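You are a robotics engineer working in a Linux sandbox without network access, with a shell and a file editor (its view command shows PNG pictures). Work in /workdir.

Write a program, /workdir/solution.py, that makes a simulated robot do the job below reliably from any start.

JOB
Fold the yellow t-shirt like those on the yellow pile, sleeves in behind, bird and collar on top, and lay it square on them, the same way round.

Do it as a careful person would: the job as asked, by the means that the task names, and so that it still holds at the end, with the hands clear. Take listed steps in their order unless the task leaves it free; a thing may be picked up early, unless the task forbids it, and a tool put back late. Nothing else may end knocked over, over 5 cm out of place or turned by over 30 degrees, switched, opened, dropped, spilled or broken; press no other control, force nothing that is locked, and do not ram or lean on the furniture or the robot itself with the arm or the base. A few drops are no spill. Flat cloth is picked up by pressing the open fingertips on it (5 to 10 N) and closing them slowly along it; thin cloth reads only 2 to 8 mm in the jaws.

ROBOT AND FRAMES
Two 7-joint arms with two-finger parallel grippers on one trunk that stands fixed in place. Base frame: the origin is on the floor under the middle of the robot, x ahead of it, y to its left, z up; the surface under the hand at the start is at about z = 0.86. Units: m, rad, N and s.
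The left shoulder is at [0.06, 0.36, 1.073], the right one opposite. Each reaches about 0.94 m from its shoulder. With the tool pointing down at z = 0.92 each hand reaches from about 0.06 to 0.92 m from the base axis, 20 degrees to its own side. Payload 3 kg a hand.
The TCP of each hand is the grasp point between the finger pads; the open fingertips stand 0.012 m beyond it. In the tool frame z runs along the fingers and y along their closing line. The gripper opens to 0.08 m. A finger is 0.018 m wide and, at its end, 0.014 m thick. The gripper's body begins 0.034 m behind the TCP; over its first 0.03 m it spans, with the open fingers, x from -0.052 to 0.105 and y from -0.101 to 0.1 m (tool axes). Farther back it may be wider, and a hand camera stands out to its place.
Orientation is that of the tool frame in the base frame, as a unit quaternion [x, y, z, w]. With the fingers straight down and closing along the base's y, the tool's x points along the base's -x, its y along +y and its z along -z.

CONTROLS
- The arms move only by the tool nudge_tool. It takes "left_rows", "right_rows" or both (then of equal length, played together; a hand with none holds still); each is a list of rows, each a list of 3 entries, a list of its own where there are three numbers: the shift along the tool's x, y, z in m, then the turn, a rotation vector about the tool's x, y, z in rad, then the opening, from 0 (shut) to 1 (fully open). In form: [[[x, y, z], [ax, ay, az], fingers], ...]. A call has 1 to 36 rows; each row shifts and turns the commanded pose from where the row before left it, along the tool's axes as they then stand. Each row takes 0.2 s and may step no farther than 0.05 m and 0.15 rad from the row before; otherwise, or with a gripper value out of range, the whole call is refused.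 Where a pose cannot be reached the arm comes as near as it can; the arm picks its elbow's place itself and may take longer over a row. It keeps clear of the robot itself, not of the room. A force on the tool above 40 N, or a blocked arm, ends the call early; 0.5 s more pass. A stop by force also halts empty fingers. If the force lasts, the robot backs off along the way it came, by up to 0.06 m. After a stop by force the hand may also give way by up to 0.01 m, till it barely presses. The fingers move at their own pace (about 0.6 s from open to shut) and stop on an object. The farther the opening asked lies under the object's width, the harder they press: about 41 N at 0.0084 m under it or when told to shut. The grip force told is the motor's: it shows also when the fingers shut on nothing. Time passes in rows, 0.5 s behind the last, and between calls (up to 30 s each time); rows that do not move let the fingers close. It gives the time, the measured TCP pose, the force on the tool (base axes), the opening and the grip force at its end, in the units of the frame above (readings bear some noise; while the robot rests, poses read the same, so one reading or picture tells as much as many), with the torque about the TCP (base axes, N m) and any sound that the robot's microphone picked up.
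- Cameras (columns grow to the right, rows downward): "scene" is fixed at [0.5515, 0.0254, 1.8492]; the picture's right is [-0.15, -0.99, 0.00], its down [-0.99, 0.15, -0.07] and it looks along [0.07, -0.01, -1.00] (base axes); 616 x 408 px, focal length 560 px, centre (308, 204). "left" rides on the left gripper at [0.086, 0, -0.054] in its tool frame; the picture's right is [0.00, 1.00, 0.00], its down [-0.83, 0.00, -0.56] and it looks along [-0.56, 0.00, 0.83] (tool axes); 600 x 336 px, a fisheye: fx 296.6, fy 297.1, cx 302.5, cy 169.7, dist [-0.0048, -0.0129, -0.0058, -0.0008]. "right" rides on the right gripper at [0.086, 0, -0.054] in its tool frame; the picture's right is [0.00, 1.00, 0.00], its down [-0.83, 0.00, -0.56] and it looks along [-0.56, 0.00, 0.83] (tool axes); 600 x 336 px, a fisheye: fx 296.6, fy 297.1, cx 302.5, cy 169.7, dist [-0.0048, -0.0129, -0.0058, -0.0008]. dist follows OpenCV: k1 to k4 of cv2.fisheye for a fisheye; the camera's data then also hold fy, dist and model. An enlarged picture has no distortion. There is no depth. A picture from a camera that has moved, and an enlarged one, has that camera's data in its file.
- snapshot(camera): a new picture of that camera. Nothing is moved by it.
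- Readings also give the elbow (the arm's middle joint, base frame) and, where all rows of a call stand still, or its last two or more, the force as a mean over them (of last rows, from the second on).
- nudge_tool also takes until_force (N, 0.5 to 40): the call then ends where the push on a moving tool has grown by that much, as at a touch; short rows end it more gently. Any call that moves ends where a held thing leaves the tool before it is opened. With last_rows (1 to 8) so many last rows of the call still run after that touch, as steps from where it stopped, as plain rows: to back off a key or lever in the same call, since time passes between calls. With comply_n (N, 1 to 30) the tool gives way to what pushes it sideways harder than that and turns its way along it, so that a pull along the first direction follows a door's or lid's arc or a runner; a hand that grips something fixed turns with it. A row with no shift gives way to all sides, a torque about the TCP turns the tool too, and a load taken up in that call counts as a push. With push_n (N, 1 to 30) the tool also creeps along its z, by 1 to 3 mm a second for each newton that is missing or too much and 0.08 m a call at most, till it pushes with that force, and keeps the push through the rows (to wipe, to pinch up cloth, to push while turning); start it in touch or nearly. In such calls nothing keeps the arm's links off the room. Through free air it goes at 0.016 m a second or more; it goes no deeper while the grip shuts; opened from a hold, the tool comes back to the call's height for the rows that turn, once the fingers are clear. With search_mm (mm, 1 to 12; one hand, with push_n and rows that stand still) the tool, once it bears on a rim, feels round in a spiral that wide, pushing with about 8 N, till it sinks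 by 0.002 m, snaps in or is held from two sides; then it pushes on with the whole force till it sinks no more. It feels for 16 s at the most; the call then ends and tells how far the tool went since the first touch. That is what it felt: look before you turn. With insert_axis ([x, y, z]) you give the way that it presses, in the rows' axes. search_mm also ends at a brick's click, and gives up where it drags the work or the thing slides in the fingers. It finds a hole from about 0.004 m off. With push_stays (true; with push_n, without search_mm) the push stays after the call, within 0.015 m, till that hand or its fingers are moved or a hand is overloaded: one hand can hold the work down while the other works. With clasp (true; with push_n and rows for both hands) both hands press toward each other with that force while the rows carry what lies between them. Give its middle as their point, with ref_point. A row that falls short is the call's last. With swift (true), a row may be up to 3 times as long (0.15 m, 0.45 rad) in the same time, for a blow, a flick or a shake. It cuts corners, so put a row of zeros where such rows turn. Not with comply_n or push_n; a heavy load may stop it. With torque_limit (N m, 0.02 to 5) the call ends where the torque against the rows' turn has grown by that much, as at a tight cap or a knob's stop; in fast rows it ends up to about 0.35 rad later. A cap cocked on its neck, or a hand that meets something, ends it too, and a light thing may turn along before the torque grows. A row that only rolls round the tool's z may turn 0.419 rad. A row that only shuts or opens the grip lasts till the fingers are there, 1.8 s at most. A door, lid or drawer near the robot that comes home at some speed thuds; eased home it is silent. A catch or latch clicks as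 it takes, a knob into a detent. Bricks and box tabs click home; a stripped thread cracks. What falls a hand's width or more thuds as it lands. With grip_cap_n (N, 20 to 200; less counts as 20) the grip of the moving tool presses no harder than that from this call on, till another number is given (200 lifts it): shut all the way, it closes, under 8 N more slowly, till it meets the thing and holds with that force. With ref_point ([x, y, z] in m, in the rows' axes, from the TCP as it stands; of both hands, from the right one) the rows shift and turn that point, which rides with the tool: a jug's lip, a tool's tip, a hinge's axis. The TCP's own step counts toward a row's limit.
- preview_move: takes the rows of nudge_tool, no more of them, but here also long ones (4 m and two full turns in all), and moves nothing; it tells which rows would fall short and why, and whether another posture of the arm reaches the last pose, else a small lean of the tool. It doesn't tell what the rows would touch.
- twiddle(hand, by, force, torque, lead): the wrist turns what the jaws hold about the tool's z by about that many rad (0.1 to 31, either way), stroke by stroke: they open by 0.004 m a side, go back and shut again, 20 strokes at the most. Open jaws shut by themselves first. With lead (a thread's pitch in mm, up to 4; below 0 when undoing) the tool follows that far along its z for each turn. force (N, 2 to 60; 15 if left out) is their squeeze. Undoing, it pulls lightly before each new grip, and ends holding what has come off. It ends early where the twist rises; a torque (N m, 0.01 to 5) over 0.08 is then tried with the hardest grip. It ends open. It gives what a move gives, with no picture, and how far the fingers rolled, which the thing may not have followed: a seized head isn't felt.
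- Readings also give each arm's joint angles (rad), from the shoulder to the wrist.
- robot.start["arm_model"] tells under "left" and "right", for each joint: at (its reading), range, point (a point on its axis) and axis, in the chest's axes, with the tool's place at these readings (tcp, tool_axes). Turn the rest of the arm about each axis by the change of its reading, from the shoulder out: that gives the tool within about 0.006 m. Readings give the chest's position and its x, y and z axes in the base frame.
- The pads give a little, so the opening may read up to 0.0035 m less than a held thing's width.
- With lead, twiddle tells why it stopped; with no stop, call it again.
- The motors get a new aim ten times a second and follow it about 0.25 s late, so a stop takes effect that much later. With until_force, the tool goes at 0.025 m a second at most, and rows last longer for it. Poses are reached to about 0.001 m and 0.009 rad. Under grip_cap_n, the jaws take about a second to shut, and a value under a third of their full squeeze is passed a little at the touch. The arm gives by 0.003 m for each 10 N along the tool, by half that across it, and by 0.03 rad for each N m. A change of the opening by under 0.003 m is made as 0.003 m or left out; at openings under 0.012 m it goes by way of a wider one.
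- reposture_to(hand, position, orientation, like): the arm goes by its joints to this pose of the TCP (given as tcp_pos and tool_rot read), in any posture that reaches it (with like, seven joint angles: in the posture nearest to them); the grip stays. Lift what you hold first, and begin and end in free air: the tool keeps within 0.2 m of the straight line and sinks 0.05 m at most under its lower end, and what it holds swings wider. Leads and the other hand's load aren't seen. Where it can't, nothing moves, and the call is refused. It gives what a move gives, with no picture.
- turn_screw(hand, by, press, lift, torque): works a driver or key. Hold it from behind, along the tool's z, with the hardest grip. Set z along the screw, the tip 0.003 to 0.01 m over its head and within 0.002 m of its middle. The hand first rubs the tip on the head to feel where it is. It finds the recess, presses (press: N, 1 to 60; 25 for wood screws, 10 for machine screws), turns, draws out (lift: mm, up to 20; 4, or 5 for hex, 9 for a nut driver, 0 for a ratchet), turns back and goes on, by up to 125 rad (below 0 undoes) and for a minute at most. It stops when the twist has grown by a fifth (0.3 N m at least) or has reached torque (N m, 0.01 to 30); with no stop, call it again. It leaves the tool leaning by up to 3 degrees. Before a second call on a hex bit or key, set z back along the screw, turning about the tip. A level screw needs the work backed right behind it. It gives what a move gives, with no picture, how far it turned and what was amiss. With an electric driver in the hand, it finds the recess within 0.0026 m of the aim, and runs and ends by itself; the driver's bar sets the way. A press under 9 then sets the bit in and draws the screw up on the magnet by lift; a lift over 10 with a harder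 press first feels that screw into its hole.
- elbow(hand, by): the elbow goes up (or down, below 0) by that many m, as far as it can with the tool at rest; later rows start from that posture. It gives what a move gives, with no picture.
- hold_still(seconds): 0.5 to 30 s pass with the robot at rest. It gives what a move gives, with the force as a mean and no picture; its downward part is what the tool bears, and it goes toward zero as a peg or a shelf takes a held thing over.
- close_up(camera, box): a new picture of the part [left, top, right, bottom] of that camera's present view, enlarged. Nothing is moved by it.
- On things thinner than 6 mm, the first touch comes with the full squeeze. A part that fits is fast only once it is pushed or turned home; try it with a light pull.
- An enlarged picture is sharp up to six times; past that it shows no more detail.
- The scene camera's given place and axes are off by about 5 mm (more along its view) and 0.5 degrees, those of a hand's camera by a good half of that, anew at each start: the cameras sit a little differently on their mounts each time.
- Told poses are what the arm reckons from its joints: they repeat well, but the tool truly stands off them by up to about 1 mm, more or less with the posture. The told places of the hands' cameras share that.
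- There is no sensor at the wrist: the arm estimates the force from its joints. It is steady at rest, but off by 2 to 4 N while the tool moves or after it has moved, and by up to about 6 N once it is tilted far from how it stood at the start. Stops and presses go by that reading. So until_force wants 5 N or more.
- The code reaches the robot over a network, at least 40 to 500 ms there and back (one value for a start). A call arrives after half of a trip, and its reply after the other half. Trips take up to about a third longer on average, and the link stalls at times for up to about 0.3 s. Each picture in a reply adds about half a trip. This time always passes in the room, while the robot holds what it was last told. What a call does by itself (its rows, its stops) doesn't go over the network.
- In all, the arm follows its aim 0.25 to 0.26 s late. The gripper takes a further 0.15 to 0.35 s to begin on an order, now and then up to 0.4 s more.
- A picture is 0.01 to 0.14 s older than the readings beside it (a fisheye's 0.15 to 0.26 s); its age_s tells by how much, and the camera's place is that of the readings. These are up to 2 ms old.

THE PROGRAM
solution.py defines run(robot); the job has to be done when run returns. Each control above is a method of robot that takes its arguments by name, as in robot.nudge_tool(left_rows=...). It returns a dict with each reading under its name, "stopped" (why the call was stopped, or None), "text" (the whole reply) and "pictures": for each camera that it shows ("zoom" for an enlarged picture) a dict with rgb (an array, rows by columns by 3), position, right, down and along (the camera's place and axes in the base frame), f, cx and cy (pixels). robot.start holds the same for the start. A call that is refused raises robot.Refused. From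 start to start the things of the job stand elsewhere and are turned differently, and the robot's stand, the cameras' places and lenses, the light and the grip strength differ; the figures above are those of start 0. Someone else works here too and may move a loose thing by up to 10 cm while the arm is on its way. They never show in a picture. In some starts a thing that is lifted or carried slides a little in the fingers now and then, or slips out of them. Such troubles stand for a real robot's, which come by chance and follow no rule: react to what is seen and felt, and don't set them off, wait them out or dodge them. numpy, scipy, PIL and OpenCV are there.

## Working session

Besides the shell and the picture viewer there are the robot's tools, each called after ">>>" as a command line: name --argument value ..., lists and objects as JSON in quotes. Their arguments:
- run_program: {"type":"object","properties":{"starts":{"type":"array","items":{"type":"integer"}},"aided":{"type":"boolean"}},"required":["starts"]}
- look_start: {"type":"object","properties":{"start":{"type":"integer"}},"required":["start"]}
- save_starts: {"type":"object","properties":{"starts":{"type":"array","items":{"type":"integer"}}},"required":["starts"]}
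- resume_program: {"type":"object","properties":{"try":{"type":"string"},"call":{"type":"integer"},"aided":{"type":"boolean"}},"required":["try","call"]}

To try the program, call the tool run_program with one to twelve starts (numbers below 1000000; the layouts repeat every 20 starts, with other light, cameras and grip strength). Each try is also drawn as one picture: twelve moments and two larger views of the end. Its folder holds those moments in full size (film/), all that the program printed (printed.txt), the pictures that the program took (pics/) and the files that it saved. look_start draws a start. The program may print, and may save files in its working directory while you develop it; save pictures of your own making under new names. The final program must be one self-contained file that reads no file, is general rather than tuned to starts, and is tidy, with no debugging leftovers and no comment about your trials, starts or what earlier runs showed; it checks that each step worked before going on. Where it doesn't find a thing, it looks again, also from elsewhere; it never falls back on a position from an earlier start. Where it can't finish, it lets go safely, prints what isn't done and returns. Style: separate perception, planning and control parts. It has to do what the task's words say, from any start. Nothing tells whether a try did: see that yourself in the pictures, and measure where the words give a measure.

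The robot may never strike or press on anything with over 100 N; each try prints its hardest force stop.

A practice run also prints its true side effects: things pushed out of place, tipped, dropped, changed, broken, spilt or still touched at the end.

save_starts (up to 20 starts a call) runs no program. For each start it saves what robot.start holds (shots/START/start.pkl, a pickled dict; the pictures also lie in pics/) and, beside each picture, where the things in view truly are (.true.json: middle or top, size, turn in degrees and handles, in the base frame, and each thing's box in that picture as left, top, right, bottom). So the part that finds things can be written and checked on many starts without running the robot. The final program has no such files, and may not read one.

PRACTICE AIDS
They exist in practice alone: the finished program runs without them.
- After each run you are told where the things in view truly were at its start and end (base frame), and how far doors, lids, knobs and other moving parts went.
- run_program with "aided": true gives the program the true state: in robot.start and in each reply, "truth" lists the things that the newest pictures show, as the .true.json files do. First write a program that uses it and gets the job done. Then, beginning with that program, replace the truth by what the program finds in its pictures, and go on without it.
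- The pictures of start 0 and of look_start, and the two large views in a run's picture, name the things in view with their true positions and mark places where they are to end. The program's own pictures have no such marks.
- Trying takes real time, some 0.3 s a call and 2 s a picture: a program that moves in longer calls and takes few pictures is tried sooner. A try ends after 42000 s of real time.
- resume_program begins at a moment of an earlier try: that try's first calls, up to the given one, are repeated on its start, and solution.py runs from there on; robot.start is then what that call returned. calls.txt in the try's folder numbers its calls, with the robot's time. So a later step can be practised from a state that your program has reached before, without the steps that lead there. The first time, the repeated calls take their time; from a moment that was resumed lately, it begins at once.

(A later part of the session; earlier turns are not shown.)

View /tmp/ends.png

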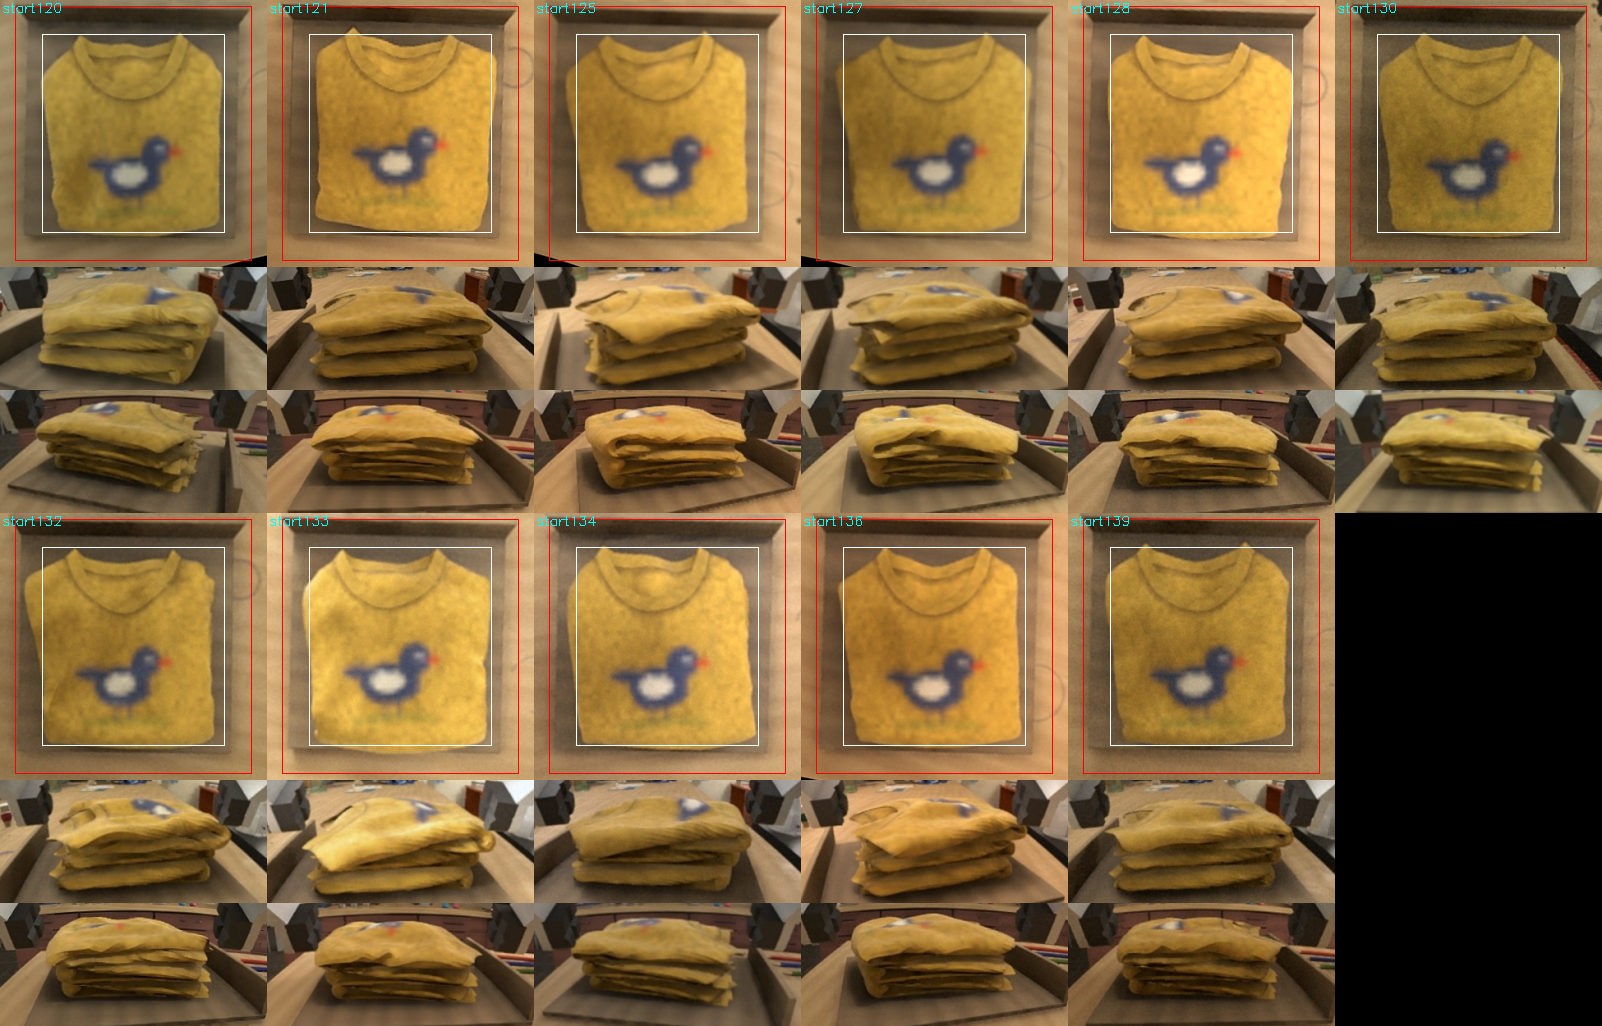

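View /workdir/runs/016_start122/film.png

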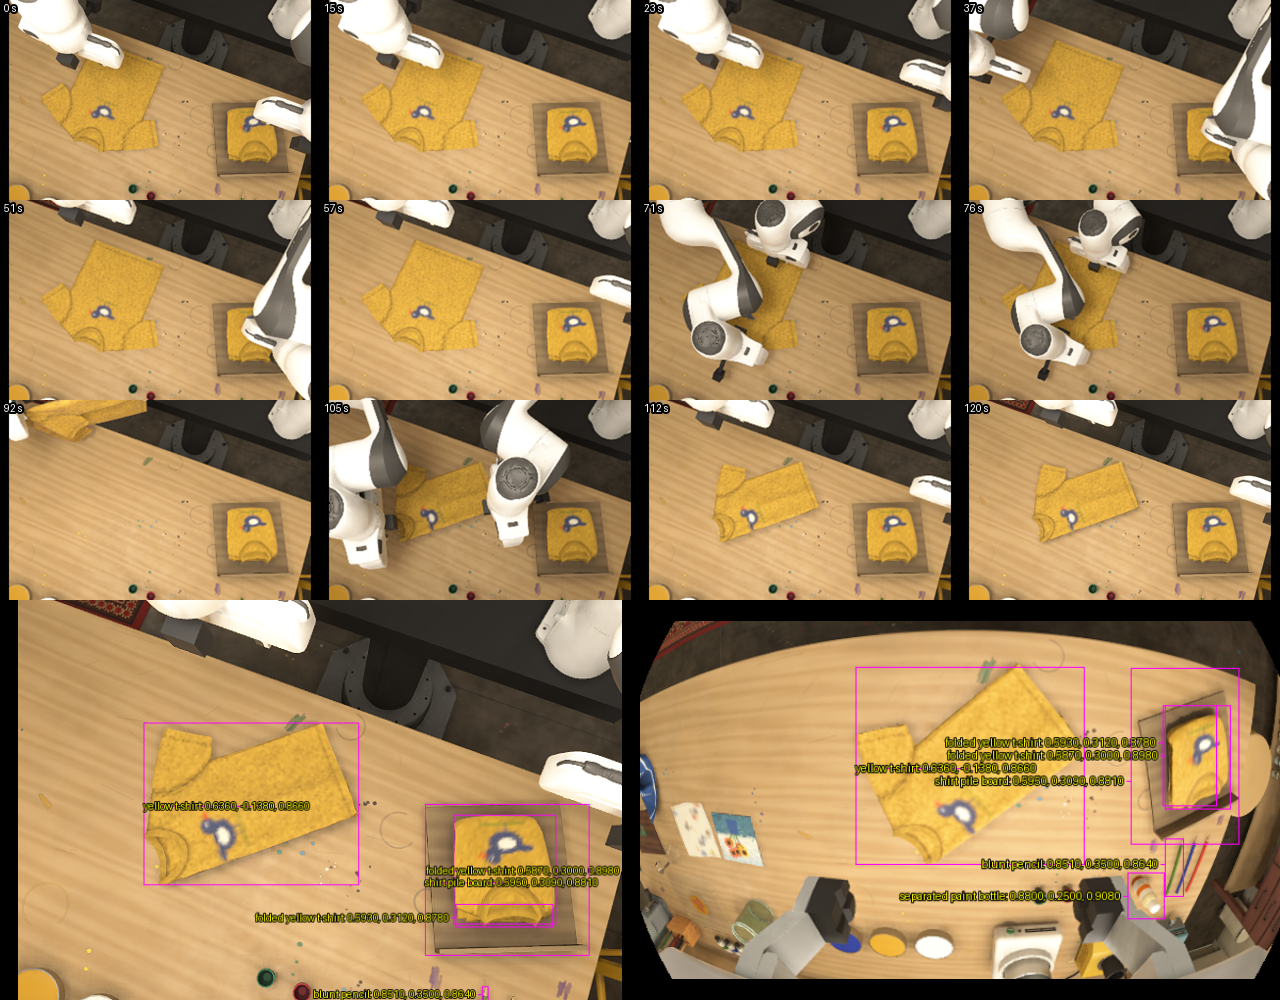

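```bash
cd /workdir; grep -n '##' runs/016_start122/log.txt | head -40; ls runs/016_start122 runs/016_start122/pics; wc -l dev/main.py
```

```text
21:## calib 4 [ 0.0035 -0.0013  0.0012  0.0007 -0.0003 -0.      0.0013] [0.5532 0.2932 0.9047] 0.6355
28:## pile Frame(origin=array([0.5766, 0.3225]), angle=0.4309) 0.1701 0.1128 0.9046 [-0.0338 -0.0172] 0.0020
47:## calib 5 [ 0.0012  0.0039 -0.0025 -0.0033 -0.0048  0.0009 -0.0025] [ 0.6916 -0.1804  0.8658] 0.2800
51:## variant 2 None [
52:## pattern 0.3530 0.2144 [0.2307 0.0008] 0.0023
60:## placed_by (array([ 0.    , -0.0003]), -0.0072, 0.0010)
64:## look Frame(origin=array([ 0.4617, -0.1787]), angle=-0.0159) [[134, 134, 135, 212, 139], [134, 134, 135, 212, 142]]
72:## mismatch 0.0
74:## mismatch 0.0
91:## pinched 3.1/3.1
111:## placed_by (array([-0.0003, -0.0005]), -0.0132, 0.0019)
runs/016_start122:
calls.txt
film
film.png
log.txt
pics
printed.txt
solution.py

runs/016_start122/pics:
000_left.json
000_left.png
000_right.json
000_right.png
000_scene.json
000_scene.png
003_left.json
003_left.png
005_left.json
005_left.png
008_left.json
008_left.png
010_left.json
010_left.png
013_left.json
013_left.png
015_left.json
015_left.png
018_left.json
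018_left.png
020_left.json
020_left.png
023_right.json
023_right.png
025_right.json
025_right.png
028_right.json
028_right.png
030_right.json
030_right.png
033_right.json
033_right.png
035_right.json
035_right.png
038_right.json
038_right.png
043_left.json
043_left.png
045_right.json
045_right.png
051_left.json
051_left.png
052_right.json
052_right.png
076_left.json
076_left.png
078_right.json
078_right.png
081_right.json
081_right.png
910 dev/main.py
```

```bash
cd /workdir; sed -n 1,420p dev/main.py
```

```text
"""Fold the flat yellow t-shirt like those on the pile and lay it square on them.

The shirt stays face up. Each of its three folds is made the same way: both hands pinch the
line of the crease, lift it, and drape the cloth so that the part beyond the crease ends up
underneath. The two sides are folded on the table, and the lower half on the pile itself.
"""
from dataclasses import dataclass, fields, replace

import cv2
import numpy as np
from scipy import ndimage, optimize
from scipy.spatial import cKDTree
from scipy.spatial.transform import Rotation

HANDS = ("left", "right")
UP = np.array([0.0, 0.0, 1.0])


class Trouble(Exception):
    """A step did not work."""


def unit(angle):
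    return np.array([np.cos(angle), np.sin(angle)])


def heading(vector):
    return float(np.arctan2(vector[1], vector[0]))


def wrap(angle):
    return (angle + np.pi) % (2 * np.pi) - np.pi


def distance(a, b):
    return float(np.linalg.norm(np.subtract(a, b)))


@dataclass(frozen=True)
class Frame:
    """A frame on the table: s runs along `angle`, t to the left of it."""
    origin: np.ndarray
    angle: float

    @property
    def axes(self):
        return np.array([unit(self.angle), unit(self.angle + np.pi / 2)])

    def world(self, st):
        return self.origin + np.asarray(st) @ self.axes

    def local(self, xy):
        return (np.asarray(xy) - self.origin) @ self.axes.T

    def moved(self, s, t, turn=0.0):
        return Frame(self.world([s, t]), self.angle + turn)


# ---------------------------------------------------------------- perception

CELL = 0.001
MAP_X = np.arange(0.28, 1.0, CELL)
MAP_Y = np.arange(-0.75, 0.75, CELL)
CAMERA_AXES = ("right", "down", "along")
MOUNT_SPREAD = np.array([0.003, 0.003, 0.006, 0.005, 0.005, 0.005, 0.01])   # shift, turn, lens scale


def project(picture, points):
    """Fisheye columns and rows of base-frame points; far outside the picture where out of view."""
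    ray = np.asarray(points, float) - picture["position"]
    x, y, z = (ray @ np.asarray(picture[axis]) for axis in CAMERA_AXES)
    radius = np.hypot(x, y) + 1e-9
    angle = np.arctan2(radius, z)
    spread = angle * np.polyval([*picture["dist"][::-1], 1.0], angle ** 2)
    spread = np.where(angle < 1.0, spread, 10.0) / radius
    return picture["cx"] + picture["f"] * spread * x, picture["cy"] + picture["fy"] * spread * y


def corrected(picture, error):
    """The picture with its camera's data put right by a mount error."""
    axes = np.array([picture[axis] for axis in CAMERA_AXES])
    turned = Rotation.from_rotvec(error[3:6]).as_matrix().T @ axes
    return {**picture, **dict(zip(CAMERA_AXES, turned)), "position": picture["position"] + error[:3] @ axes,
            "f": picture["f"] * (1 + error[6]), "fy": picture["fy"] * (1 + error[6])}


def calibrate(sightings, height_spread):
    """A camera's mount error from (view, map place) sightings of one mark.

    Also gives the mark's position and the worst miss in pixels.
    """
    marks = [np.append(place, view.z) for view, place in sightings]

    def misses(p):
        return np.concatenate([np.subtract(project(corrected(view.picture, p[:7] * MOUNT_SPREAD), p[7:]),
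                                           project(view.picture, mark))
                               for (view, _), mark in zip(sightings, marks)])

    best = optimize.least_squares(lambda p: np.r_[misses(p) / 0.4, p[:7], (p[9] - marks[0][2]) / height_spread],
                                  np.r_[np.zeros(7), marks[0]]).x
    return best[:7] * MOUNT_SPREAD, best[7:], np.abs(misses(best)).max()


def clear_pixels(picture, jaws_open):
    """The pixels of a hand camera's picture that its own fingers leave free."""
    clear = np.ones(picture["rgb"].shape[:2], np.uint8)
    inner = 88 if jaws_open else 0
    finger = np.array([[inner, 58], [175, 58], [250, 175], [inner, 175]])
    for side in (1, -1):
        cv2.fillPoly(clear, [np.int32(finger * [side, 1] + [picture["cx"], picture["cy"]])], 0)
    return clear


@dataclass
class Blob:
    """A connected region on the table, as seen from above."""
    outline: np.ndarray
    centre: np.ndarray
    area: float
    whole: bool
    bird: "Blob | None" = None


class TopView:
    """A picture redrawn as a map of the level plane at height z, sorted into cloth and print."""

    def __init__(self, picture, z, jaws_open=True):
        self.picture, self.z = picture, z
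        x, y = np.meshgrid(MAP_X, MAP_Y, indexing="ij")
        u, v = (c.astype(np.float32) for c in project(picture, np.stack([x, y, np.full_like(x, z)], -1)))
        self.seen = cv2.remap(clear_pixels(picture, jaws_open), u, v, cv2.INTER_NEAREST) > 0
        smooth = cv2.GaussianBlur(picture["rgb"].astype(np.float32), (0, 0), 0.8) + 1.0
        red, green, blue = np.moveaxis(cv2.remap(smooth, u, v, cv2.INTER_LINEAR, borderValue=(1, 1, 1)), -1, 0)
        warm = self.seen & (green > 0.6 * red) & (green < 0.99 * red) & (green > 25)
        paleness = blue / green
        wood = warm & (paleness > 0.55) & (paleness < 0.85)
        bare = np.median(paleness[wood]) if wood.any() else 0.7
        self.cloth = self.solid(warm & (paleness < bare - 0.14), 7)
        self.ink = self.solid(self.cloth & (paleness > bare + 0.03), 3)
        self.bluish = blue > 0.75 * red
        camera = picture["position"]
        self.steep = self.seen & (np.hypot(x - camera[0], y - camera[1]) < 1.3 * (camera[2] - z))

    @staticmethod
    def solid(mask, size):
        disc = cv2.getStructuringElement(cv2.MORPH_ELLIPSE, (size, size))
        closed = cv2.morphologyEx(mask.astype(np.uint8), cv2.MORPH_CLOSE, disc)
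        return cv2.morphologyEx(ndimage.binary_fill_holes(closed).astype(np.uint8), cv2.MORPH_OPEN, disc) > 0

    def blobs(self, mask, least_area):
        corner = np.array([MAP_X[0], MAP_Y[0]])
        hidden = ~ndimage.binary_erosion(self.seen, iterations=3)
        count, labels, stats, centres = cv2.connectedComponentsWithStats(mask.astype(np.uint8))
        for label in range(1, count):
            area = stats[label, cv2.CC_STAT_AREA] * CELL ** 2
            if area >= least_area:
                cells = labels == label
                contours = cv2.findContours(cells.astype(np.uint8), cv2.RETR_EXTERNAL, cv2.CHAIN_APPROX_NONE)[0]
                yield cells, Blob(corner + CELL * max(contours, key=len)[:, 0, ::-1], corner + CELL * centres[label][::-1],
                                  area, not (cells & hidden).any())

    def birds(self, within=True):
        """The printed birds, the largest first."""
        found = [blob for cells, blob in self.blobs(self.ink & within, 4e-4) if self.bluish[cells].mean() > 0.3]
        return sorted(found, key=lambda blob: -blob.area)

    def patches(self):
        """The pieces of yellow cloth, each with its bird if that shows."""
        return [replace(blob, bird=next(iter(self.birds(cells)), None)) for cells, blob in self.blobs(self.cloth, 0.008)]

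    def mismatch(self, outline):
        """The share of the near view on both sides of an outline that is not as the outline has it."""
        inside = np.zeros(self.seen.shape, np.uint8)
        cv2.fillPoly(inside, [np.int32((outline - [MAP_X[0], MAP_Y[0]]) / CELL)[:, ::-1]], 1)
        depth = CELL * (cv2.distanceTransform(inside, cv2.DIST_L2, 3) + cv2.distanceTransform(1 - inside, cv2.DIST_L2, 3))
        band = self.steep & (depth > 0.007) & (depth < 0.03)
        return float((self.cloth != inside)[band].mean()) if band.any() else 1.0


def fit_frame(parts, pivot, pivot_at):
    """The frame that lays model points on the outlines paired with them; points with no match are ignored.

    The search starts from all headings that put the model point `pivot` at the place `pivot_at`.
    """
    trees = [(points, cKDTree(outline)) for points, outline in parts]

    def posed(p):
        return Frame(pivot_at + p[:2], p[2]).moved(*-pivot)

    def cost(p):
        frame = posed(p)
        return sum(np.minimum(np.hypot(tree.query(frame.world(points))[0], 0.002), 0.01).sum() for points, tree in trees)

    start = min((np.array([0, 0, angle]) for angle in np.radians(np.arange(-180, 180, 3))), key=cost)
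    simplex = start + np.vstack([np.zeros(3), np.diag([0.004, 0.004, 0.03])])
    return posed(optimize.minimize(cost, start, method="Nelder-Mead", options={"initial_simplex": simplex, "xatol": 2e-4}).x)


def fit_edge(along, across):
    """Robust straight line across = slope * along + offset."""
    start = [0.0, np.median(across)]
    return optimize.least_squares(lambda p: p[0] * along + p[1] - across, start, loss="soft_l1", f_scale=0.002).x


@dataclass
class Pattern:
    """The spread-out shirt in its own frame: s from the hem to the collar, t from its middle."""
    outline: np.ndarray
    bird: np.ndarray
    bird_centre: np.ndarray
    bird_area: float

    @classmethod
    def measure(cls, patch):
        """The pattern of a patch; None unless that is as symmetric as a spread-out shirt."""
        points, tree = patch.outline[::4], cKDTree(patch.outline)

        def lopsidedness(p):
            frame = Frame(patch.centre, p[0]).moved(0, p[1])
            return tree.query(frame.world(frame.local(points) * [1, -1]))[0].mean()

        angles = heading(patch.bird.centre - patch.centre) + np.radians(np.arange(-40, 41))
        best = min(angles, key=lambda angle: lopsidedness([angle, 0]))
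        fit = optimize.minimize(lopsidedness, [best, 0], method="Nelder-Mead",
                                options={"initial_simplex": [[best, 0], [best + 0.01, 0], [best, 0.002]], "xatol": 2e-4})
        if fit.fun > 0.004:
            return None
        frame = Frame(patch.centre, fit.x[0]).moved(0, fit.x[1])
        s, t = frame.local(patch.outline).T
        frame = frame.moved(np.median(s[(s < 0) & (np.abs(t) < 0.08)]), 0)
        return cls(frame.local(patch.outline), frame.local(patch.bird.outline), frame.local(patch.bird.centre), patch.bird.area)

    @property
    def sleeve_reach(self):
        return np.abs(self.outline[:, 1]).max()

    def shoulder(self, t):
        """How far from the hem the top edge is at t."""
        return self.outline[np.abs(self.outline[:, 1] - t) < 0.003, 0].max()


@dataclass
class Shirt:
    """The shirt as it lies now."""
    pattern: Pattern
    frame: Frame
    outline: np.ndarray

    @classmethod
    def locate(cls, pattern, patch):
        """The shirt in a patch; None unless its front lies flat and face up from hem to collar."""
        if patch.bird is None or patch.bird.area < 0.7 * pattern.bird_area:
            return None
        frame = fit_frame([(pattern.outline[::6], patch.outline), (pattern.bird[::3], patch.bird.outline)],
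                          pattern.bird_centre, patch.bird.centre)
        ends = pattern.outline[np.abs(pattern.outline[:, 1]) < 0.045]
        gaps = cKDTree(patch.outline).query(frame.world(ends))[0]
        return cls(pattern, frame, patch.outline) if np.percentile(gaps, 90) < 0.03 else None

    def edge(self, side, s):
        """How far from the middle the cloth reaches on one side (1 left, -1 right) at s."""
        points = self.frame.local(self.outline)
        return (side * points[np.abs(points[:, 0] - s) < 0.004, 1]).max(initial=0.0)


@dataclass
class Slab:
    """A roughly rectangular patch: a frame in its middle with s toward the collar, and its size."""
    frame: Frame
    length: float
    width: float

    @classmethod
    def measure(cls, outline, angle):
        """The rectangle of an outline whose s axis is near `angle`."""
        centre, _, turn = cv2.minAreaRect(np.float32(outline))
        frame = Frame(np.array(centre), angle + wrap(4 * (np.radians(turn) - angle)) / 4)
        for _ in range(2):
            s, t = frame.local(outline).T
            middle = (s > 0.7 * s.min()) & (s < 0.7 * s.max())
            left, right = (fit_edge(s[middle & (side * t > 0)], t[middle & (side * t > 0)]) for side in (1, -1))
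            frame = frame.moved(0, (left[1] + right[1]) / 2, (left[0] + right[0]) / 2)
        width = left[1] - right[1]
        s, t = frame.local(outline).T
        low = np.median(s[(s < 0) & (np.abs(t) < 0.35 * width)])
        high = np.percentile(s[(s > 0) & (np.abs(t) < 0.45 * width)], 90)
        return cls(frame.moved((low + high) / 2, 0), high - low, width)

    @property
    def corners(self):
        return self.frame.world(np.array([[1, 1], [1, -1], [-1, -1], [-1, 1]]) * [self.length / 2, self.width / 2])


@dataclass
class Pile(Slab):
    """The pile: its rectangle, the height of its top, and its bird in its frame."""
    top: float
    bird: np.ndarray
    bird_centre: np.ndarray
    bird_area: float

    @classmethod
    def from_views(cls, patch, bird, top):
        """From its patch as mapped at the height of its edges, and its bird as mapped at its top."""
        slab = Slab.measure(patch.outline, heading(patch.centre - bird.centre))
        frame = slab.frame
        return cls(frame, slab.length, slab.width, top, frame.local(bird.outline), frame.local(bird.centre), bird.area)

    def placed_by(self, view):
        """The pile where a view's nearest whole bird says it is; None if no such bird shows."""
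        expected = self.frame.world(self.bird_centre)
        birds = [bird for bird in view.birds()
                 if bird.whole and 0.6 < bird.area / self.bird_area < 1.6 and distance(bird.centre, expected) < 0.16]
        if not birds:
            return None
        bird = min(birds, key=lambda bird: distance(bird.centre, expected))
        return replace(self, frame=fit_frame([(self.bird[::2], bird.outline)], self.bird_centre, bird.centre))

    def shift_to(self, other):
        return np.linalg.norm(other.corners - self.corners, axis=1).max()


def faults(packet, rims, pile):
    """What is not neat about the folded shirt on the pile, from its patch and its outlines seen over each side."""
    def overhangs(slab, outline):
        s, t = slab.frame.local(outline).T
        return np.array([s.max(), -s.min(), t.max(), -t.min()]) - np.repeat([slab.length, slab.width], 2) / 2

    own = Slab.measure(packet.outline, pile.frame.angle)
    over_pile = overhangs(pile, packet.outline)
    bird = packet.bird
    checks = {
        "its edges are off the pile's": np.abs(over_pile).max() > 0.025,
        "its size is not the pile's": np.abs(over_pile[::2] + over_pile[1::2]).max() > 0.025,
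        "something sticks out": overhangs(own, packet.outline).max() > 0.015,
        "something hangs over the pile's side": any(overhangs(pile, rim)[2:].max() > 0.025 for rim in rims),
        "its bird is creased or out of place": bird is None or bird.area < 0.85 * pile.bird_area
        or distance(pile.frame.local(bird.centre), pile.bird_centre) > 0.025,
    }
    return [fault for fault, found in checks.items() if found]


# ------------------------------------------------------------------ planning

TIP = 0.012                 # fingertips beyond the TCP
CAMERA_IN_TOOL = np.array([0.086, 0.0, -0.054])
SHOULDER = {"left": np.array([0.06, 0.36, 1.073]), "right": np.array([0.06, -0.36, 1.073])}
END_INSET = 0.02                # of a side crease's pinches from the hem and the shoulder
EDGE_INSET = 0.015              # of the waist's pinches from the folded edges
HEM_IN, TOP_IN = 0.002, 0.008   # of a side crease from the pile's edge; it rolls outward while the shirt hangs
SLACK, TOE_IN = 0.024, 0.2      # of the hands while the halved strip hangs, which keeps its side flaps shut
PITCH = 0.4                     # lays a pinched crease over toward the outside
WORK_LINE = {1: ([0.688, -0.085], -0.87),       # middle and heading of the first crease, by its side, such
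             -1: ([0.668, -0.165], -2.09)}      # that both arms reach all the creases that follow


def tool_down(yaw):
    """Fingers straight down; at yaw 0 the camera is on the robot's side of the hand."""
    return Rotation.from_euler("z", yaw) * Rotation.from_quat([0, 1, 0, 0])


def tilted(rotation, toward, angle):
    """The tool with its wrist leaning by `angle` toward the heading `toward`."""
    return Rotation.from_rotvec(angle * np.append(unit(toward + np.pi / 2), 0)) * rotation


def stretch(hand, position, rotation):
    """Least distance from the shoulder to the wrist's centre at this pose."""
    axis = rotation.apply(UP)
    to_shoulder = SHOULDER[hand] - (position - 0.207 * axis)
    axial = to_shoulder @ axis
    return np.hypot(axial, np.linalg.norm(to_shoulder - axial * axis) - 0.088)


def eased(hand, position, rotation):
    """The tool leaning toward its shoulder as little as the arm's reach needs."""
    toward = heading(SHOULDER[hand] - position)
    for angle in np.arange(0, 0.8, 0.01):
        leaning = tilted(rotation, toward, angle)
        if stretch(hand, position, leaning) < 0.708:
            break
    return leaning


def look_pose(hand, target, height, yaw=0.0, tilt=0.16):
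    """The pose whose camera faces a point from `height` above it; with more tilt it looks more steeply down."""
    rotation = tilted(tool_down(yaw), yaw, tilt)
    camera = target + height * np.append(-np.tan(0.5 - tilt) * unit(yaw), 1.0)
    position = camera - rotation.apply(CAMERA_IN_TOOL)
    return position, eased(hand, position, rotation)


def survey_poses(hand, mark):
    """Poses that show a mark from several sides and slants, and in several parts of the picture."""
    inward = -1 if hand == "left" else 1
    return [look_pose(hand, mark + [0, aside, 0], height, inward * yaw, tilt) for aside, height, yaw, tilt in (
        (0.14, 0.3, 0.0, 0.16), (-0.14, 0.3, 0.0, 0.16), (0.0, 0.26, 0.0, 0.42), (0.0, 0.22, 1.4, -0.25), (0.0, 0.26, 2.6, 0.16))]


@dataclass(frozen=True)
class Hold:
    """Both hands on one crease. The jaws close across it and the cameras are on the outside."""
    centre: np.ndarray
    angle: float            # heading from the left hand to the right
    span: float
    z: float                # of the fingertips
    lean: float = 0.0       # wrists apart
    pitch: float = 0.0      # wrists toward the right of the crease's heading

    @classmethod
    def between(cls, left, right, z, lean=0.0):
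        return cls((left + right) / 2, heading(right - left), distance(left, right), z, lean)

    def pose(self, hand):
        outward = self.angle + (np.pi if hand == "left" else 0)
        rotation = tilted(tool_down(outward - np.pi), outward, self.lean)
        rotation = tilted(rotation, self.angle - np.pi / 2, self.pitch)
        tip = np.append(self.centre + self.span / 2 * unit(outward), self.z)
        rotation = eased(hand, tip + TIP * UP, rotation)
        return tip - TIP * rotation.apply(UP), rotation
```

```bash
cd /workdir; sed -n 420,910p dev/main.py
```

```text
        return tip - TIP * rotation.apply(UP), rotation

    def at(self, across=0.0, **changes):
        """The hold moved toward the right of the crease's heading."""
        return replace(self, centre=self.centre + across * unit(self.angle - np.pi / 2), **changes)

    def aloof(self):
        """High above the hold, with the hands apart and more nearly abreast, where the arms have room."""
        return replace(self, z=self.z + 0.14, span=max(self.span, 0.28), pitch=0.0,
                       angle=self.angle - 0.25 * wrap(self.angle + np.pi / 2))

    def blend(self, other, share):
        return Hold(*((1 - share) * getattr(self, field.name) + share * getattr(other, field.name) for field in fields(self)))


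@dataclass
class Fold:
    """The holds of one fold: where to pinch, the way up, and the way down."""
    pinch: Hold
    lift: list
    drape: list


def half_width(pile):
    return (pile.width - HEM_IN - TOP_IN) / 2


def crease_ends(shirt, side, pile):
    """The hem and shoulder pinches (s, t) of one side's crease."""
    hem, top = side * (pile.width / 2 - HEM_IN), side * (pile.width / 2 - TOP_IN)
    return np.array([[END_INSET, hem], [shirt.pattern.shoulder(top) - END_INSET, top]])


def is_folded(shirt, side, pile):
    ends = crease_ends(shirt, side, pile) * [1, side]
    return all(shirt.edge(side, s) < t + 0.022 for s, t in np.linspace(ends[0], ends[1], 30))


def leading_side(shirt):
    """The side to fold first: with the hands uncrossed on its crease, it lies to their left."""
    return 1 if np.cos(shirt.frame.angle + np.pi / 3) > 0 else -1


def side_pinch(shirt, side, pile, table):
    return Hold.between(*shirt.frame.world(crease_ends(shirt, side, pile)[::leading_side(shirt)]), table + 0.003)


def tuck(end, outward, table):
    """The last holds of a side fold, shallow so that the short flap at the hem is swept under."""
    return [end.at(-outward * behind, z=table + height, pitch=outward * PITCH)
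            for behind, height in ((0.065, 0.048), (0.03, 0.024), (0.0, 0.016))]


def turning_fold(shirt, pile, table, opening):
    """Lift the shirt clear by its leading crease, turn it aslant for both arms, and drape it over the flap."""
    side = leading_side(shirt)
    start = side_pinch(shirt, side, pile, table)
    centre, angle = WORK_LINE[side]
    clear_of_pile = np.clip(pile.corners[:, 1].min() - 0.135, -0.06, 0.0)
    end = replace(start, centre=np.add(centre, [0, clear_of_pile]), angle=angle)
    hang = half_width(pile) + shirt.pattern.sleeve_reach - opening / 2
    top = end.at(hang + 0.06, z=table + hang + 0.03)
    lift = [start.blend(top, 0.12).at(z=table + 0.15), start.blend(top, 0.35).at(z=table + hang + 0.015), top]
    return Fold(start, lift, [end.at(hang + 0.03, z=table + hang), *tuck(end, -1, table)])


def standing_fold(shirt, side, pile, table, opening):
    """Raise one crease toward the other till its sleeve hangs free, then drape it back over the flap."""
    start = side_pinch(shirt, side, pile, table)
    outward = -side * leading_side(shirt)
    high = table + shirt.pattern.sleeve_reach - half_width(pile) - opening / 2 + 0.02
    lift = [start.at(outward * (short - 2 * half_width(pile)), z=high) for short in (0.053, 0.038)]
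    return Fold(start, lift, tuck(start, outward, table))


def waist_pinch(shirt, pile, table):
    """The hold across the strip, a pile's length from the collar, and the length of the part below it."""
    strip = Slab.measure(shirt.outline, shirt.frame.angle)
    s = min(strip.length / 2 - pile.length - 0.002, -0.004)
    square = replace(shirt, frame=strip.frame)
    left, right = (strip.frame.world([s, side * (square.edge(side, s) - EDGE_INSET)]) for side in (1, -1))
    lean = max(0.13, 8.6 * (0.121 - distance(left, right)))       # keeps the grippers' bodies apart
    return Hold.between(left, right, table + 0.008, lean), strip.length / 2 + s


def stacking_fold(start, lower_length, pile, opening):
    """Carry the halved strip past the pile's collar end and swing it down onto the pile, taut all the way."""
    hang = lower_length + 0.012 - opening / 2
    reach = hang + 0.035
    end = replace(start, centre=pile.frame.world([0.023 - pile.length / 2, 0]),
                  angle=start.angle + wrap(pile.frame.angle - np.pi / 2 - start.angle))

    def swung(swing):
        spread = np.clip(4 * swing / np.pi - 1, 0, 1)
        return end.at(-reach * (1 - np.sin(swing)), z=pile.top + 0.022 + (hang - 0.035) * np.cos(swing),
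                      span=start.span - SLACK * (1 - spread), lean=start.lean + TOE_IN * (1 - 0.4 * spread),
                      pitch=min(PITCH, 0.8 * swing))

    over = swung(0.0).at(z=pile.top + hang + 0.025)
    lift = [start.blend(over, 0.05).at(z=start.z + hang + 0.04), start.blend(over, 0.2).at(z=over.z), over]
    return Fold(start, lift, [swung(swing) for swing in np.linspace(0, np.pi / 2, 7)])


def second_lookout(over):
    """A hold with a wider view of the pile than the one past its collar end."""
    return replace(over, centre=over.centre - 0.05 * unit(over.angle)).at(0.08, z=over.z + 0.04)


def pat_holds(pile):
    """Where the fingertips press the folded shirt flat, from its fold toward its shoulders."""
    return [Hold(pile.frame.world([share * pile.length, 0]), pile.frame.angle - np.pi / 2, 0.115, pile.top + 0.028, 0.26)
            for share in (-0.29, -0.06, 0.17)]


# ------------------------------------------------------------------- control

JAW = 0.08                                      # full opening
SIDE_OPENING, WAIST_OPENING = 0.035, 0.052      # of the jaws before a pinch
PAT_OPENING = 0.04
PINCH_N, PAT_N = 8, 12
EMPTY, TWO_LAYERS, FOUR_LAYERS = 0.001, 0.002, 0.0044           # what the shut jaws read
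POSTURE = {"left": [0.5, 0.6, 0.0, 1.7, 0.0, 1.0, -0.8],        # the right elbow stays out to its side,
           "right": [-0.5, 1.15, 1.3, 1.4, -1.1, 1.3, -1.2]}    # which leaves room for the left hand
FIRST_LOOK = {"left": [0.6, 0.3], "right": [0.62, -0.18]}       # each hand searches its half of the table from here
TABLE_Z = 0.86


class Arms:
    """Moves the hands along base-frame poses."""

    def __init__(self, robot):
        self.robot, self.reading = robot, robot.start
        self.opening = JAW

    def pose(self, hand):
        return np.array(self.reading[f"{hand}_tcp_pos"]), Rotation.from_quat(self.reading[f"{hand}_tool_rot"])

    def least_width(self):
        return min(self.reading[f"{hand}_gripper_width"] for hand in HANDS)

    def call(self, control, **arguments):
        """Whether a call ran to its end; one that did not may be taken up again from the new readings.

        Cloth that settles in the jaws can read as a drop, so that stop counts only if the jaws are empty.
        """
        try:
            self.reading = control(**arguments)
        except self.robot.Refused:
            self.reading = self.robot.hold_still(seconds=0.5)
            return False
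        stop = self.reading["stopped"]
        if stop and not ("left the tool" in stop and self.least_width() > EMPTY):
            raise Trouble(stop)
        return not stop

    def travel(self, hand, pose):
        """Through free air to a pose: into the arm's working posture if there is a way, else straight."""
        if not self.call(self.robot.reposture_to, hand=hand, position=pose[0].tolist(),
                         orientation=pose[1].as_quat().tolist(), like=POSTURE[hand]):
            self.straight({hand: pose}, 0.035)

    def rows(self, hand, track):
        position, rotation = self.pose(hand)
        rows = []
        for next_position, next_rotation in track:
            rows.append([rotation.inv().apply(next_position - position).tolist(),
                         (rotation.inv() * next_rotation).as_rotvec().tolist(), self.opening / JAW])
            position, rotation = next_position, next_rotation
        return rows

    def play(self, tracks):
        """One row for each pose of the hands' tracks."""
        lead = next(iter(tracks))
        done = breaks = 0
        while done < len(tracks[lead]):
            part = {hand: track[done:done + 36] for hand, track in tracks.items()}
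            if self.call(self.robot.nudge_tool, **{f"{hand}_rows": self.rows(hand, track) for hand, track in part.items()}):
                done += 36
            elif breaks < 4:
                breaks += 1
                done += np.argmin([distance(self.pose(lead)[0], position) for position, _ in part[lead]])
            else:
                raise Trouble("a move could not be made")
        for hand, track in tracks.items():
            if distance(self.pose(hand)[0], track[-1][0]) > 0.012:
                raise Trouble(f"the {hand} hand fell short")

    @staticmethod
    def sampled(poses_at, step):
        """The hands' tracks along poses_at(0..1), in steps no longer than given."""
        count = 1
        while True:
            poses = [poses_at(share) for share in np.linspace(0, 1, count + 1)]
            worst = max(max(distance(a[hand][0], b[hand][0]) / step, (a[hand][1].inv() * b[hand][1]).magnitude() / 0.11)
                        for a, b in zip(poses, poses[1:]) for hand in a)
            if worst <= 1:
                return {hand: [pose[hand] for pose in poses[1:]] for hand in poses[0]}
            count = int(np.ceil(count * worst))

    def straight(self, targets, step):
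        def between(start, end, share):
            turn = (start[1].inv() * end[1]).as_rotvec()
            return start[0] + share * (end[0] - start[0]), start[1] * Rotation.from_rotvec(share * turn)

        starts = {hand: self.pose(hand) for hand in targets}
        self.play(self.sampled(lambda share: {hand: between(starts[hand], targets[hand], share) for hand in targets}, step))

    def shift(self, shifts):
        """Hands straight by so much, without turning."""
        self.straight({hand: (self.pose(hand)[0] + shifts[hand], self.pose(hand)[1]) for hand in shifts}, 0.03)

    def reach(self, hold, step):
        """Both hands straight to a hold."""
        self.straight({hand: hold.pose(hand) for hand in HANDS}, step)

    def follow(self, holds, step):
        """Both hands from the first hold, where they are, through the others."""
        legs = [self.sampled(lambda share: {hand: start.blend(end, share).pose(hand) for hand in HANDS}, step)
                for start, end in zip(holds, holds[1:])]
        self.play({hand: [pose for leg in legs for pose in leg[hand]] for hand in HANDS})

    def set_jaws(self, opening, count=1, **options):
        """Both jaws to an opening, in `count` rows that stand still."""
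        self.opening = float(opening)
        rows = [[[0, 0, 0], [0, 0, 0], self.opening / JAW]] * count
        if not any(self.call(self.robot.nudge_tool, left_rows=rows, right_rows=rows, **options) for _ in range(4)):
            raise Trouble("the jaws could not be worked")

    def press(self, force):
        """Both hands down till they bear on what is under them."""
        for _ in range(4):
            self.set_jaws(self.opening, 9, push_n=force)
            if all(self.reading[f"{hand}_wrist_force"][2] > 0.65 * force for hand in HANDS):
                return
        raise Trouble("the fingertips found nothing to press on")

    def gather(self, force):
        """Press the open fingertips on the cloth and close them slowly along it."""
        self.press(force)
        for opening in np.linspace(self.opening, 0, 6)[1:]:
            self.set_jaws(opening, push_n=force)


class Folder:
    """The job, step by step."""

    def __init__(self, robot):
        self.robot, self.arms = robot, Arms(robot)
        self.mounts = {hand: np.zeros(7) for hand in HANDS}
        self.table = TABLE_Z
        self.pattern = self.pile = None
        self.shirt_at = np.array(FIRST_LOOK["right"])

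    # Looking

    def view(self, hand, z):
        picture = self.robot.snapshot(camera=hand)["pictures"][hand]
        return TopView(corrected(picture, self.mounts[hand]), z, self.arms.opening == JAW)

    def search(self, hand, near, z, height, fits, name):
        """The nearest whole patch that fits, looking from one place after another."""
        places = [near + offset for offset in ([0, 0], [0, 0], [0, 0.15], [0, -0.15], [-0.1, 0], [0.1, 0])]
        for index, place in enumerate(places):
            self.arms.travel(hand, look_pose(hand, np.append(place, z), height))
            patches = sorted(filter(fits, self.view(hand, z).patches()), key=lambda patch: distance(patch.centre, near))
            if patches and patches[0].whole:
                return patches[0]
            if patches and index == 0:
                places[1] = patches[0].centre
        raise Trouble(f"{name} is not to be seen")

    def find_shirt_patch(self):
        patch = self.search("right", self.shirt_at, self.table + 0.005, 0.48, lambda patch: patch.area > 0.04, "the shirt")
        self.shirt_at = patch.centre
        return patch

    def find_pile_patch(self, near, z):
        return self.search("left", near, z, 0.34, lambda patch: patch.bird and patch.area < 0.05, "the pile")

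    def survey_mark(self, hand, find, z, height_spread):
        """Calibrate a hand's camera on the bird that `find` gives, and return that bird's position."""
        for _ in range(3):
            mark, sightings = np.append(find(), z), []
            for pose in survey_poses(hand, mark):
                self.arms.travel(hand, pose)
                view = self.view(hand, z)
                sightings += [(view, bird.centre) for bird in view.birds() if distance(bird.centre, mark[:2]) < 0.04][:1]
            if len(sightings) >= 3:
                error, mark, miss = calibrate(sightings, height_spread)
                if miss < 2.0:
                    self.mounts[hand] = error
                    break
        return mark

    def measure_pile(self, near, top):
        patch = self.find_pile_patch(near, top)
        self.arms.travel("left", look_pose("left", np.append(patch.centre, top), 0.28, tilt=0.42))
        view = self.view("left", top)
        edges = TopView(view.picture, top - 0.012).patches()
        if not edges or not view.birds():
            raise Trouble("the pile could not be measured")
        self.pile = Pile.from_views(min(edges, key=lambda edge: distance(edge.centre, patch.centre)),
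                                    min(view.birds(), key=lambda bird: distance(bird.centre, patch.bird.centre)), top)

    def survey(self):
        """Calibrate both hands' cameras, and measure the pile and the spread-out shirt."""
        def pile_mark():
            return self.find_pile_patch(np.array(FIRST_LOOK["left"]), self.table + 0.04).bird.centre

        def shirt_mark():
            patch = self.find_shirt_patch()
            return (patch.bird or patch).centre

        self.arms.set_jaws(JAW)
        mark = self.survey_mark("left", pile_mark, self.table + 0.04, 0.03)
        self.measure_pile(mark[:2], mark[2])
        self.survey_mark("right", shirt_mark, self.table + 0.005, 0.003)
        for _ in range(3):
            patch = self.find_shirt_patch()
            self.pattern = patch.bird and Pattern.measure(patch)
            if self.pattern:
                return
        raise Trouble("the shirt does not lie spread out and face up")

    def stand_back(self):
        """The hands open and up to their lookouts, the one farther from its own first."""
        poses = {"left": look_pose("left", np.append(self.pile.frame.origin, self.pile.top), 0.34),
                 "right": look_pose("right", np.append(self.shirt_at, self.table + 0.005), 0.48)}
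        for hand in sorted(HANDS, key=lambda hand: -distance(self.arms.pose(hand)[0][:2], poses[hand][0][:2])):
            self.arms.travel(hand, poses[hand])
        self.arms.set_jaws(JAW)

    def look(self):
        """The shirt as it lies now; the pile is measured anew if it has been moved."""
        self.stand_back()
        seen = self.pile.placed_by(self.view("left", self.pile.top))
        if seen is None or self.pile.shift_to(seen) > 0.012:
            self.measure_pile(self.pile.frame.origin, self.pile.top)
        for _ in range(2):
            shirt = Shirt.locate(self.pattern, self.find_shirt_patch())
            if shirt:
                return shirt
        raise Trouble("the shirt's front no longer lies flat")

    def glimpse_pile(self):
        """The pile as each of the hands' cameras finds it while the shirt hangs between them."""
        found = [self.pile.placed_by(self.view(hand, self.pile.top)) for hand in HANDS]
        return [pile for pile in found if pile]

    def packet_from(self, aside):
        """The patch of the pile with the shirt on it, from straight above a place beside its middle."""
        z, frame = self.pile.top + 0.02, self.pile.frame
        self.arms.travel("left", look_pose("left", np.append(frame.world([0, aside]), z), 0.28, tilt=0.42))
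        patches = self.view("left", z).patches()
        if not patches:
            raise Trouble("the folded shirt is not to be seen")
        return min(patches, key=lambda patch: distance(patch.centre, frame.origin))

    # Handling

    def pinch(self, hold, opening, least, shirt):
        """Pinch up the cloth at a hold and raise it a little; a thin pinch is made anew with wider jaws."""
        arms = self.arms
        for hand in reversed(HANDS):
            arms.travel(hand, hold.aloof().pose(hand))
        arms.opening = opening
        hover = hold.at(z=hold.z + 0.05)
        arms.follow([hold.aloof(), hold.at(z=hold.z + 0.08), hover], 0.035)
        if max(self.view(hand, hold.z).mismatch(shirt.outline) for hand in HANDS) > 0.12:
            raise Trouble("the shirt has been moved")
        for wider in (0.0, 0.008, 0.016):
            arms.follow([hover, hold.at(z=hold.z + 0.008)], 0.02)
            if wider:
                arms.set_jaws(opening + wider)
            arms.gather(PINCH_N)
            arms.reach(hover, 0.015)
            if arms.least_width() >= least:
                return hover
        raise Trouble("the fingers do not get all of the cloth")

    def drape(self, fold, opening):
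        """From the top of the lift down, let go, and draw the fingers off the crease."""
        arms, end = self.arms, fold.drape[-1]
        if arms.least_width() < EMPTY:
            raise Trouble("the cloth has slipped out")
        arms.follow([fold.lift[-1], *fold.drape[:-2]], 0.024)
        arms.follow(fold.drape[-3:], 0.016)
        arms.set_jaws(opening)
        off = end.at(0.022 * np.sign(end.pitch), z=end.z + 0.025)
        above = off.at(z=off.z + 0.02)
        arms.follow([end, off, above], 0.015)
        arms.follow([above, above.aloof()], 0.03)

    def let_go(self):
        """Set down whatever the hands hold, open them and lift them clear."""
        arms = self.arms
        if arms.opening == 0:
            drops = {}
            for hand in HANDS:
                position = arms.pose(hand)[0]
                floor = self.pile.top + 0.02 if distance(position[:2], self.pile.frame.origin) < 0.2 else self.table
                drops[hand] = min(0.0, floor + 0.028 - position[2]) * UP
            try:
                arms.shift(drops)
            finally:
                arms.set_jaws(SIDE_OPENING)
        arms.shift({hand: max(0.0, self.table + 0.17 - arms.pose(hand)[0][2]) * UP for hand in HANDS})

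    # The steps

    def fold_side(self, shirt, sides):
        if len(sides) == 2:
            fold, step = turning_fold(shirt, self.pile, self.table, SIDE_OPENING), 0.035
        else:
            fold, step = standing_fold(shirt, sides[0], self.pile, self.table, SIDE_OPENING), 0.02
        raised = self.pinch(fold.pinch, SIDE_OPENING, TWO_LAYERS, shirt)
        self.arms.follow([raised, *fold.lift], step)
        self.drape(fold, SIDE_OPENING)

    def stack(self, shirt):
        """Halve the strip onto the pile, wherever that stands when the hands get there."""
        arms = self.arms
        start, lower_length = waist_pinch(shirt, self.pile, self.table)
        raised = self.pinch(start, WAIST_OPENING, FOUR_LAYERS, shirt)
        fold = stacking_fold(start, lower_length, self.pile, WAIST_OPENING)
        arms.follow([raised, fold.lift[0]], 0.025)
        arms.follow(fold.lift, 0.025)
        for _ in range(3):
            here, seen = fold.lift[-1], self.glimpse_pile()
            if not seen:
                here = second_lookout(here)
                arms.reach(here, 0.02)
                seen = self.glimpse_pile()
            moved = bool(seen) and min(map(self.pile.shift_to, seen)) > 0.015
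            if moved:
                self.pile = seen[0]
                fold = stacking_fold(start, lower_length, self.pile, WAIST_OPENING)
            if here is not fold.lift[-1]:
                arms.follow([here, fold.lift[-1]], 0.02)
            if not moved:
                break
        self.drape(fold, WAIST_OPENING)

    def fold_and_stack(self):
        """Look, make whichever fold is due, and look again, till the shirt is on the pile."""
        for _ in range(8):
            shirt = self.look()
            sides = [side for side in (1, -1) if not is_folded(shirt, side, self.pile)]
            try:
                if not sides:
                    return self.stack(shirt)
                self.fold_side(shirt, sides)
            except Trouble as trouble:
                print("Trying again:", trouble)
                self.let_go()
        raise Trouble("the folds did not come right")

    def pat_flat(self):
        arms = self.arms
        arms.opening = PAT_OPENING
        for hold in pat_holds(self.pile):
            above = hold.at(z=hold.z + 0.028)
            arms.reach(above, 0.025)
            arms.reach(hold, 0.025)
            arms.press(PAT_N)
            arms.reach(above, 0.02)
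        arms.follow([above, above.aloof()], 0.03)

    def inspect(self):
        self.stand_back()
        rims = [self.packet_from(side * self.pile.width / 2).outline for side in (-1, 1)]
        found = faults(self.packet_from(0.0), rims, self.pile)
        if found:
            raise Trouble("the shirt lies on the pile, but " + " and ".join(found))


def run(robot):
    folder = Folder(robot)
    steps = {"finding the shirt and the pile": folder.survey, "folding the shirt onto the pile": folder.fold_and_stack,
             "patting it flat": folder.pat_flat, "making sure that it lies neatly": folder.inspect}
    for index, step in enumerate(steps.values()):
        try:
            step()
        except Exception as trouble:        # whatever went wrong, the hands must still be drawn clear
            print(f"Not done: {', '.join(list(steps)[index:])} ({trouble}).")
            try:
                folder.let_go()
            except Trouble as more:
                print("The hands could not be drawn clear:", more)
            return
    print("Done: the shirt lies folded on the pile.")
```

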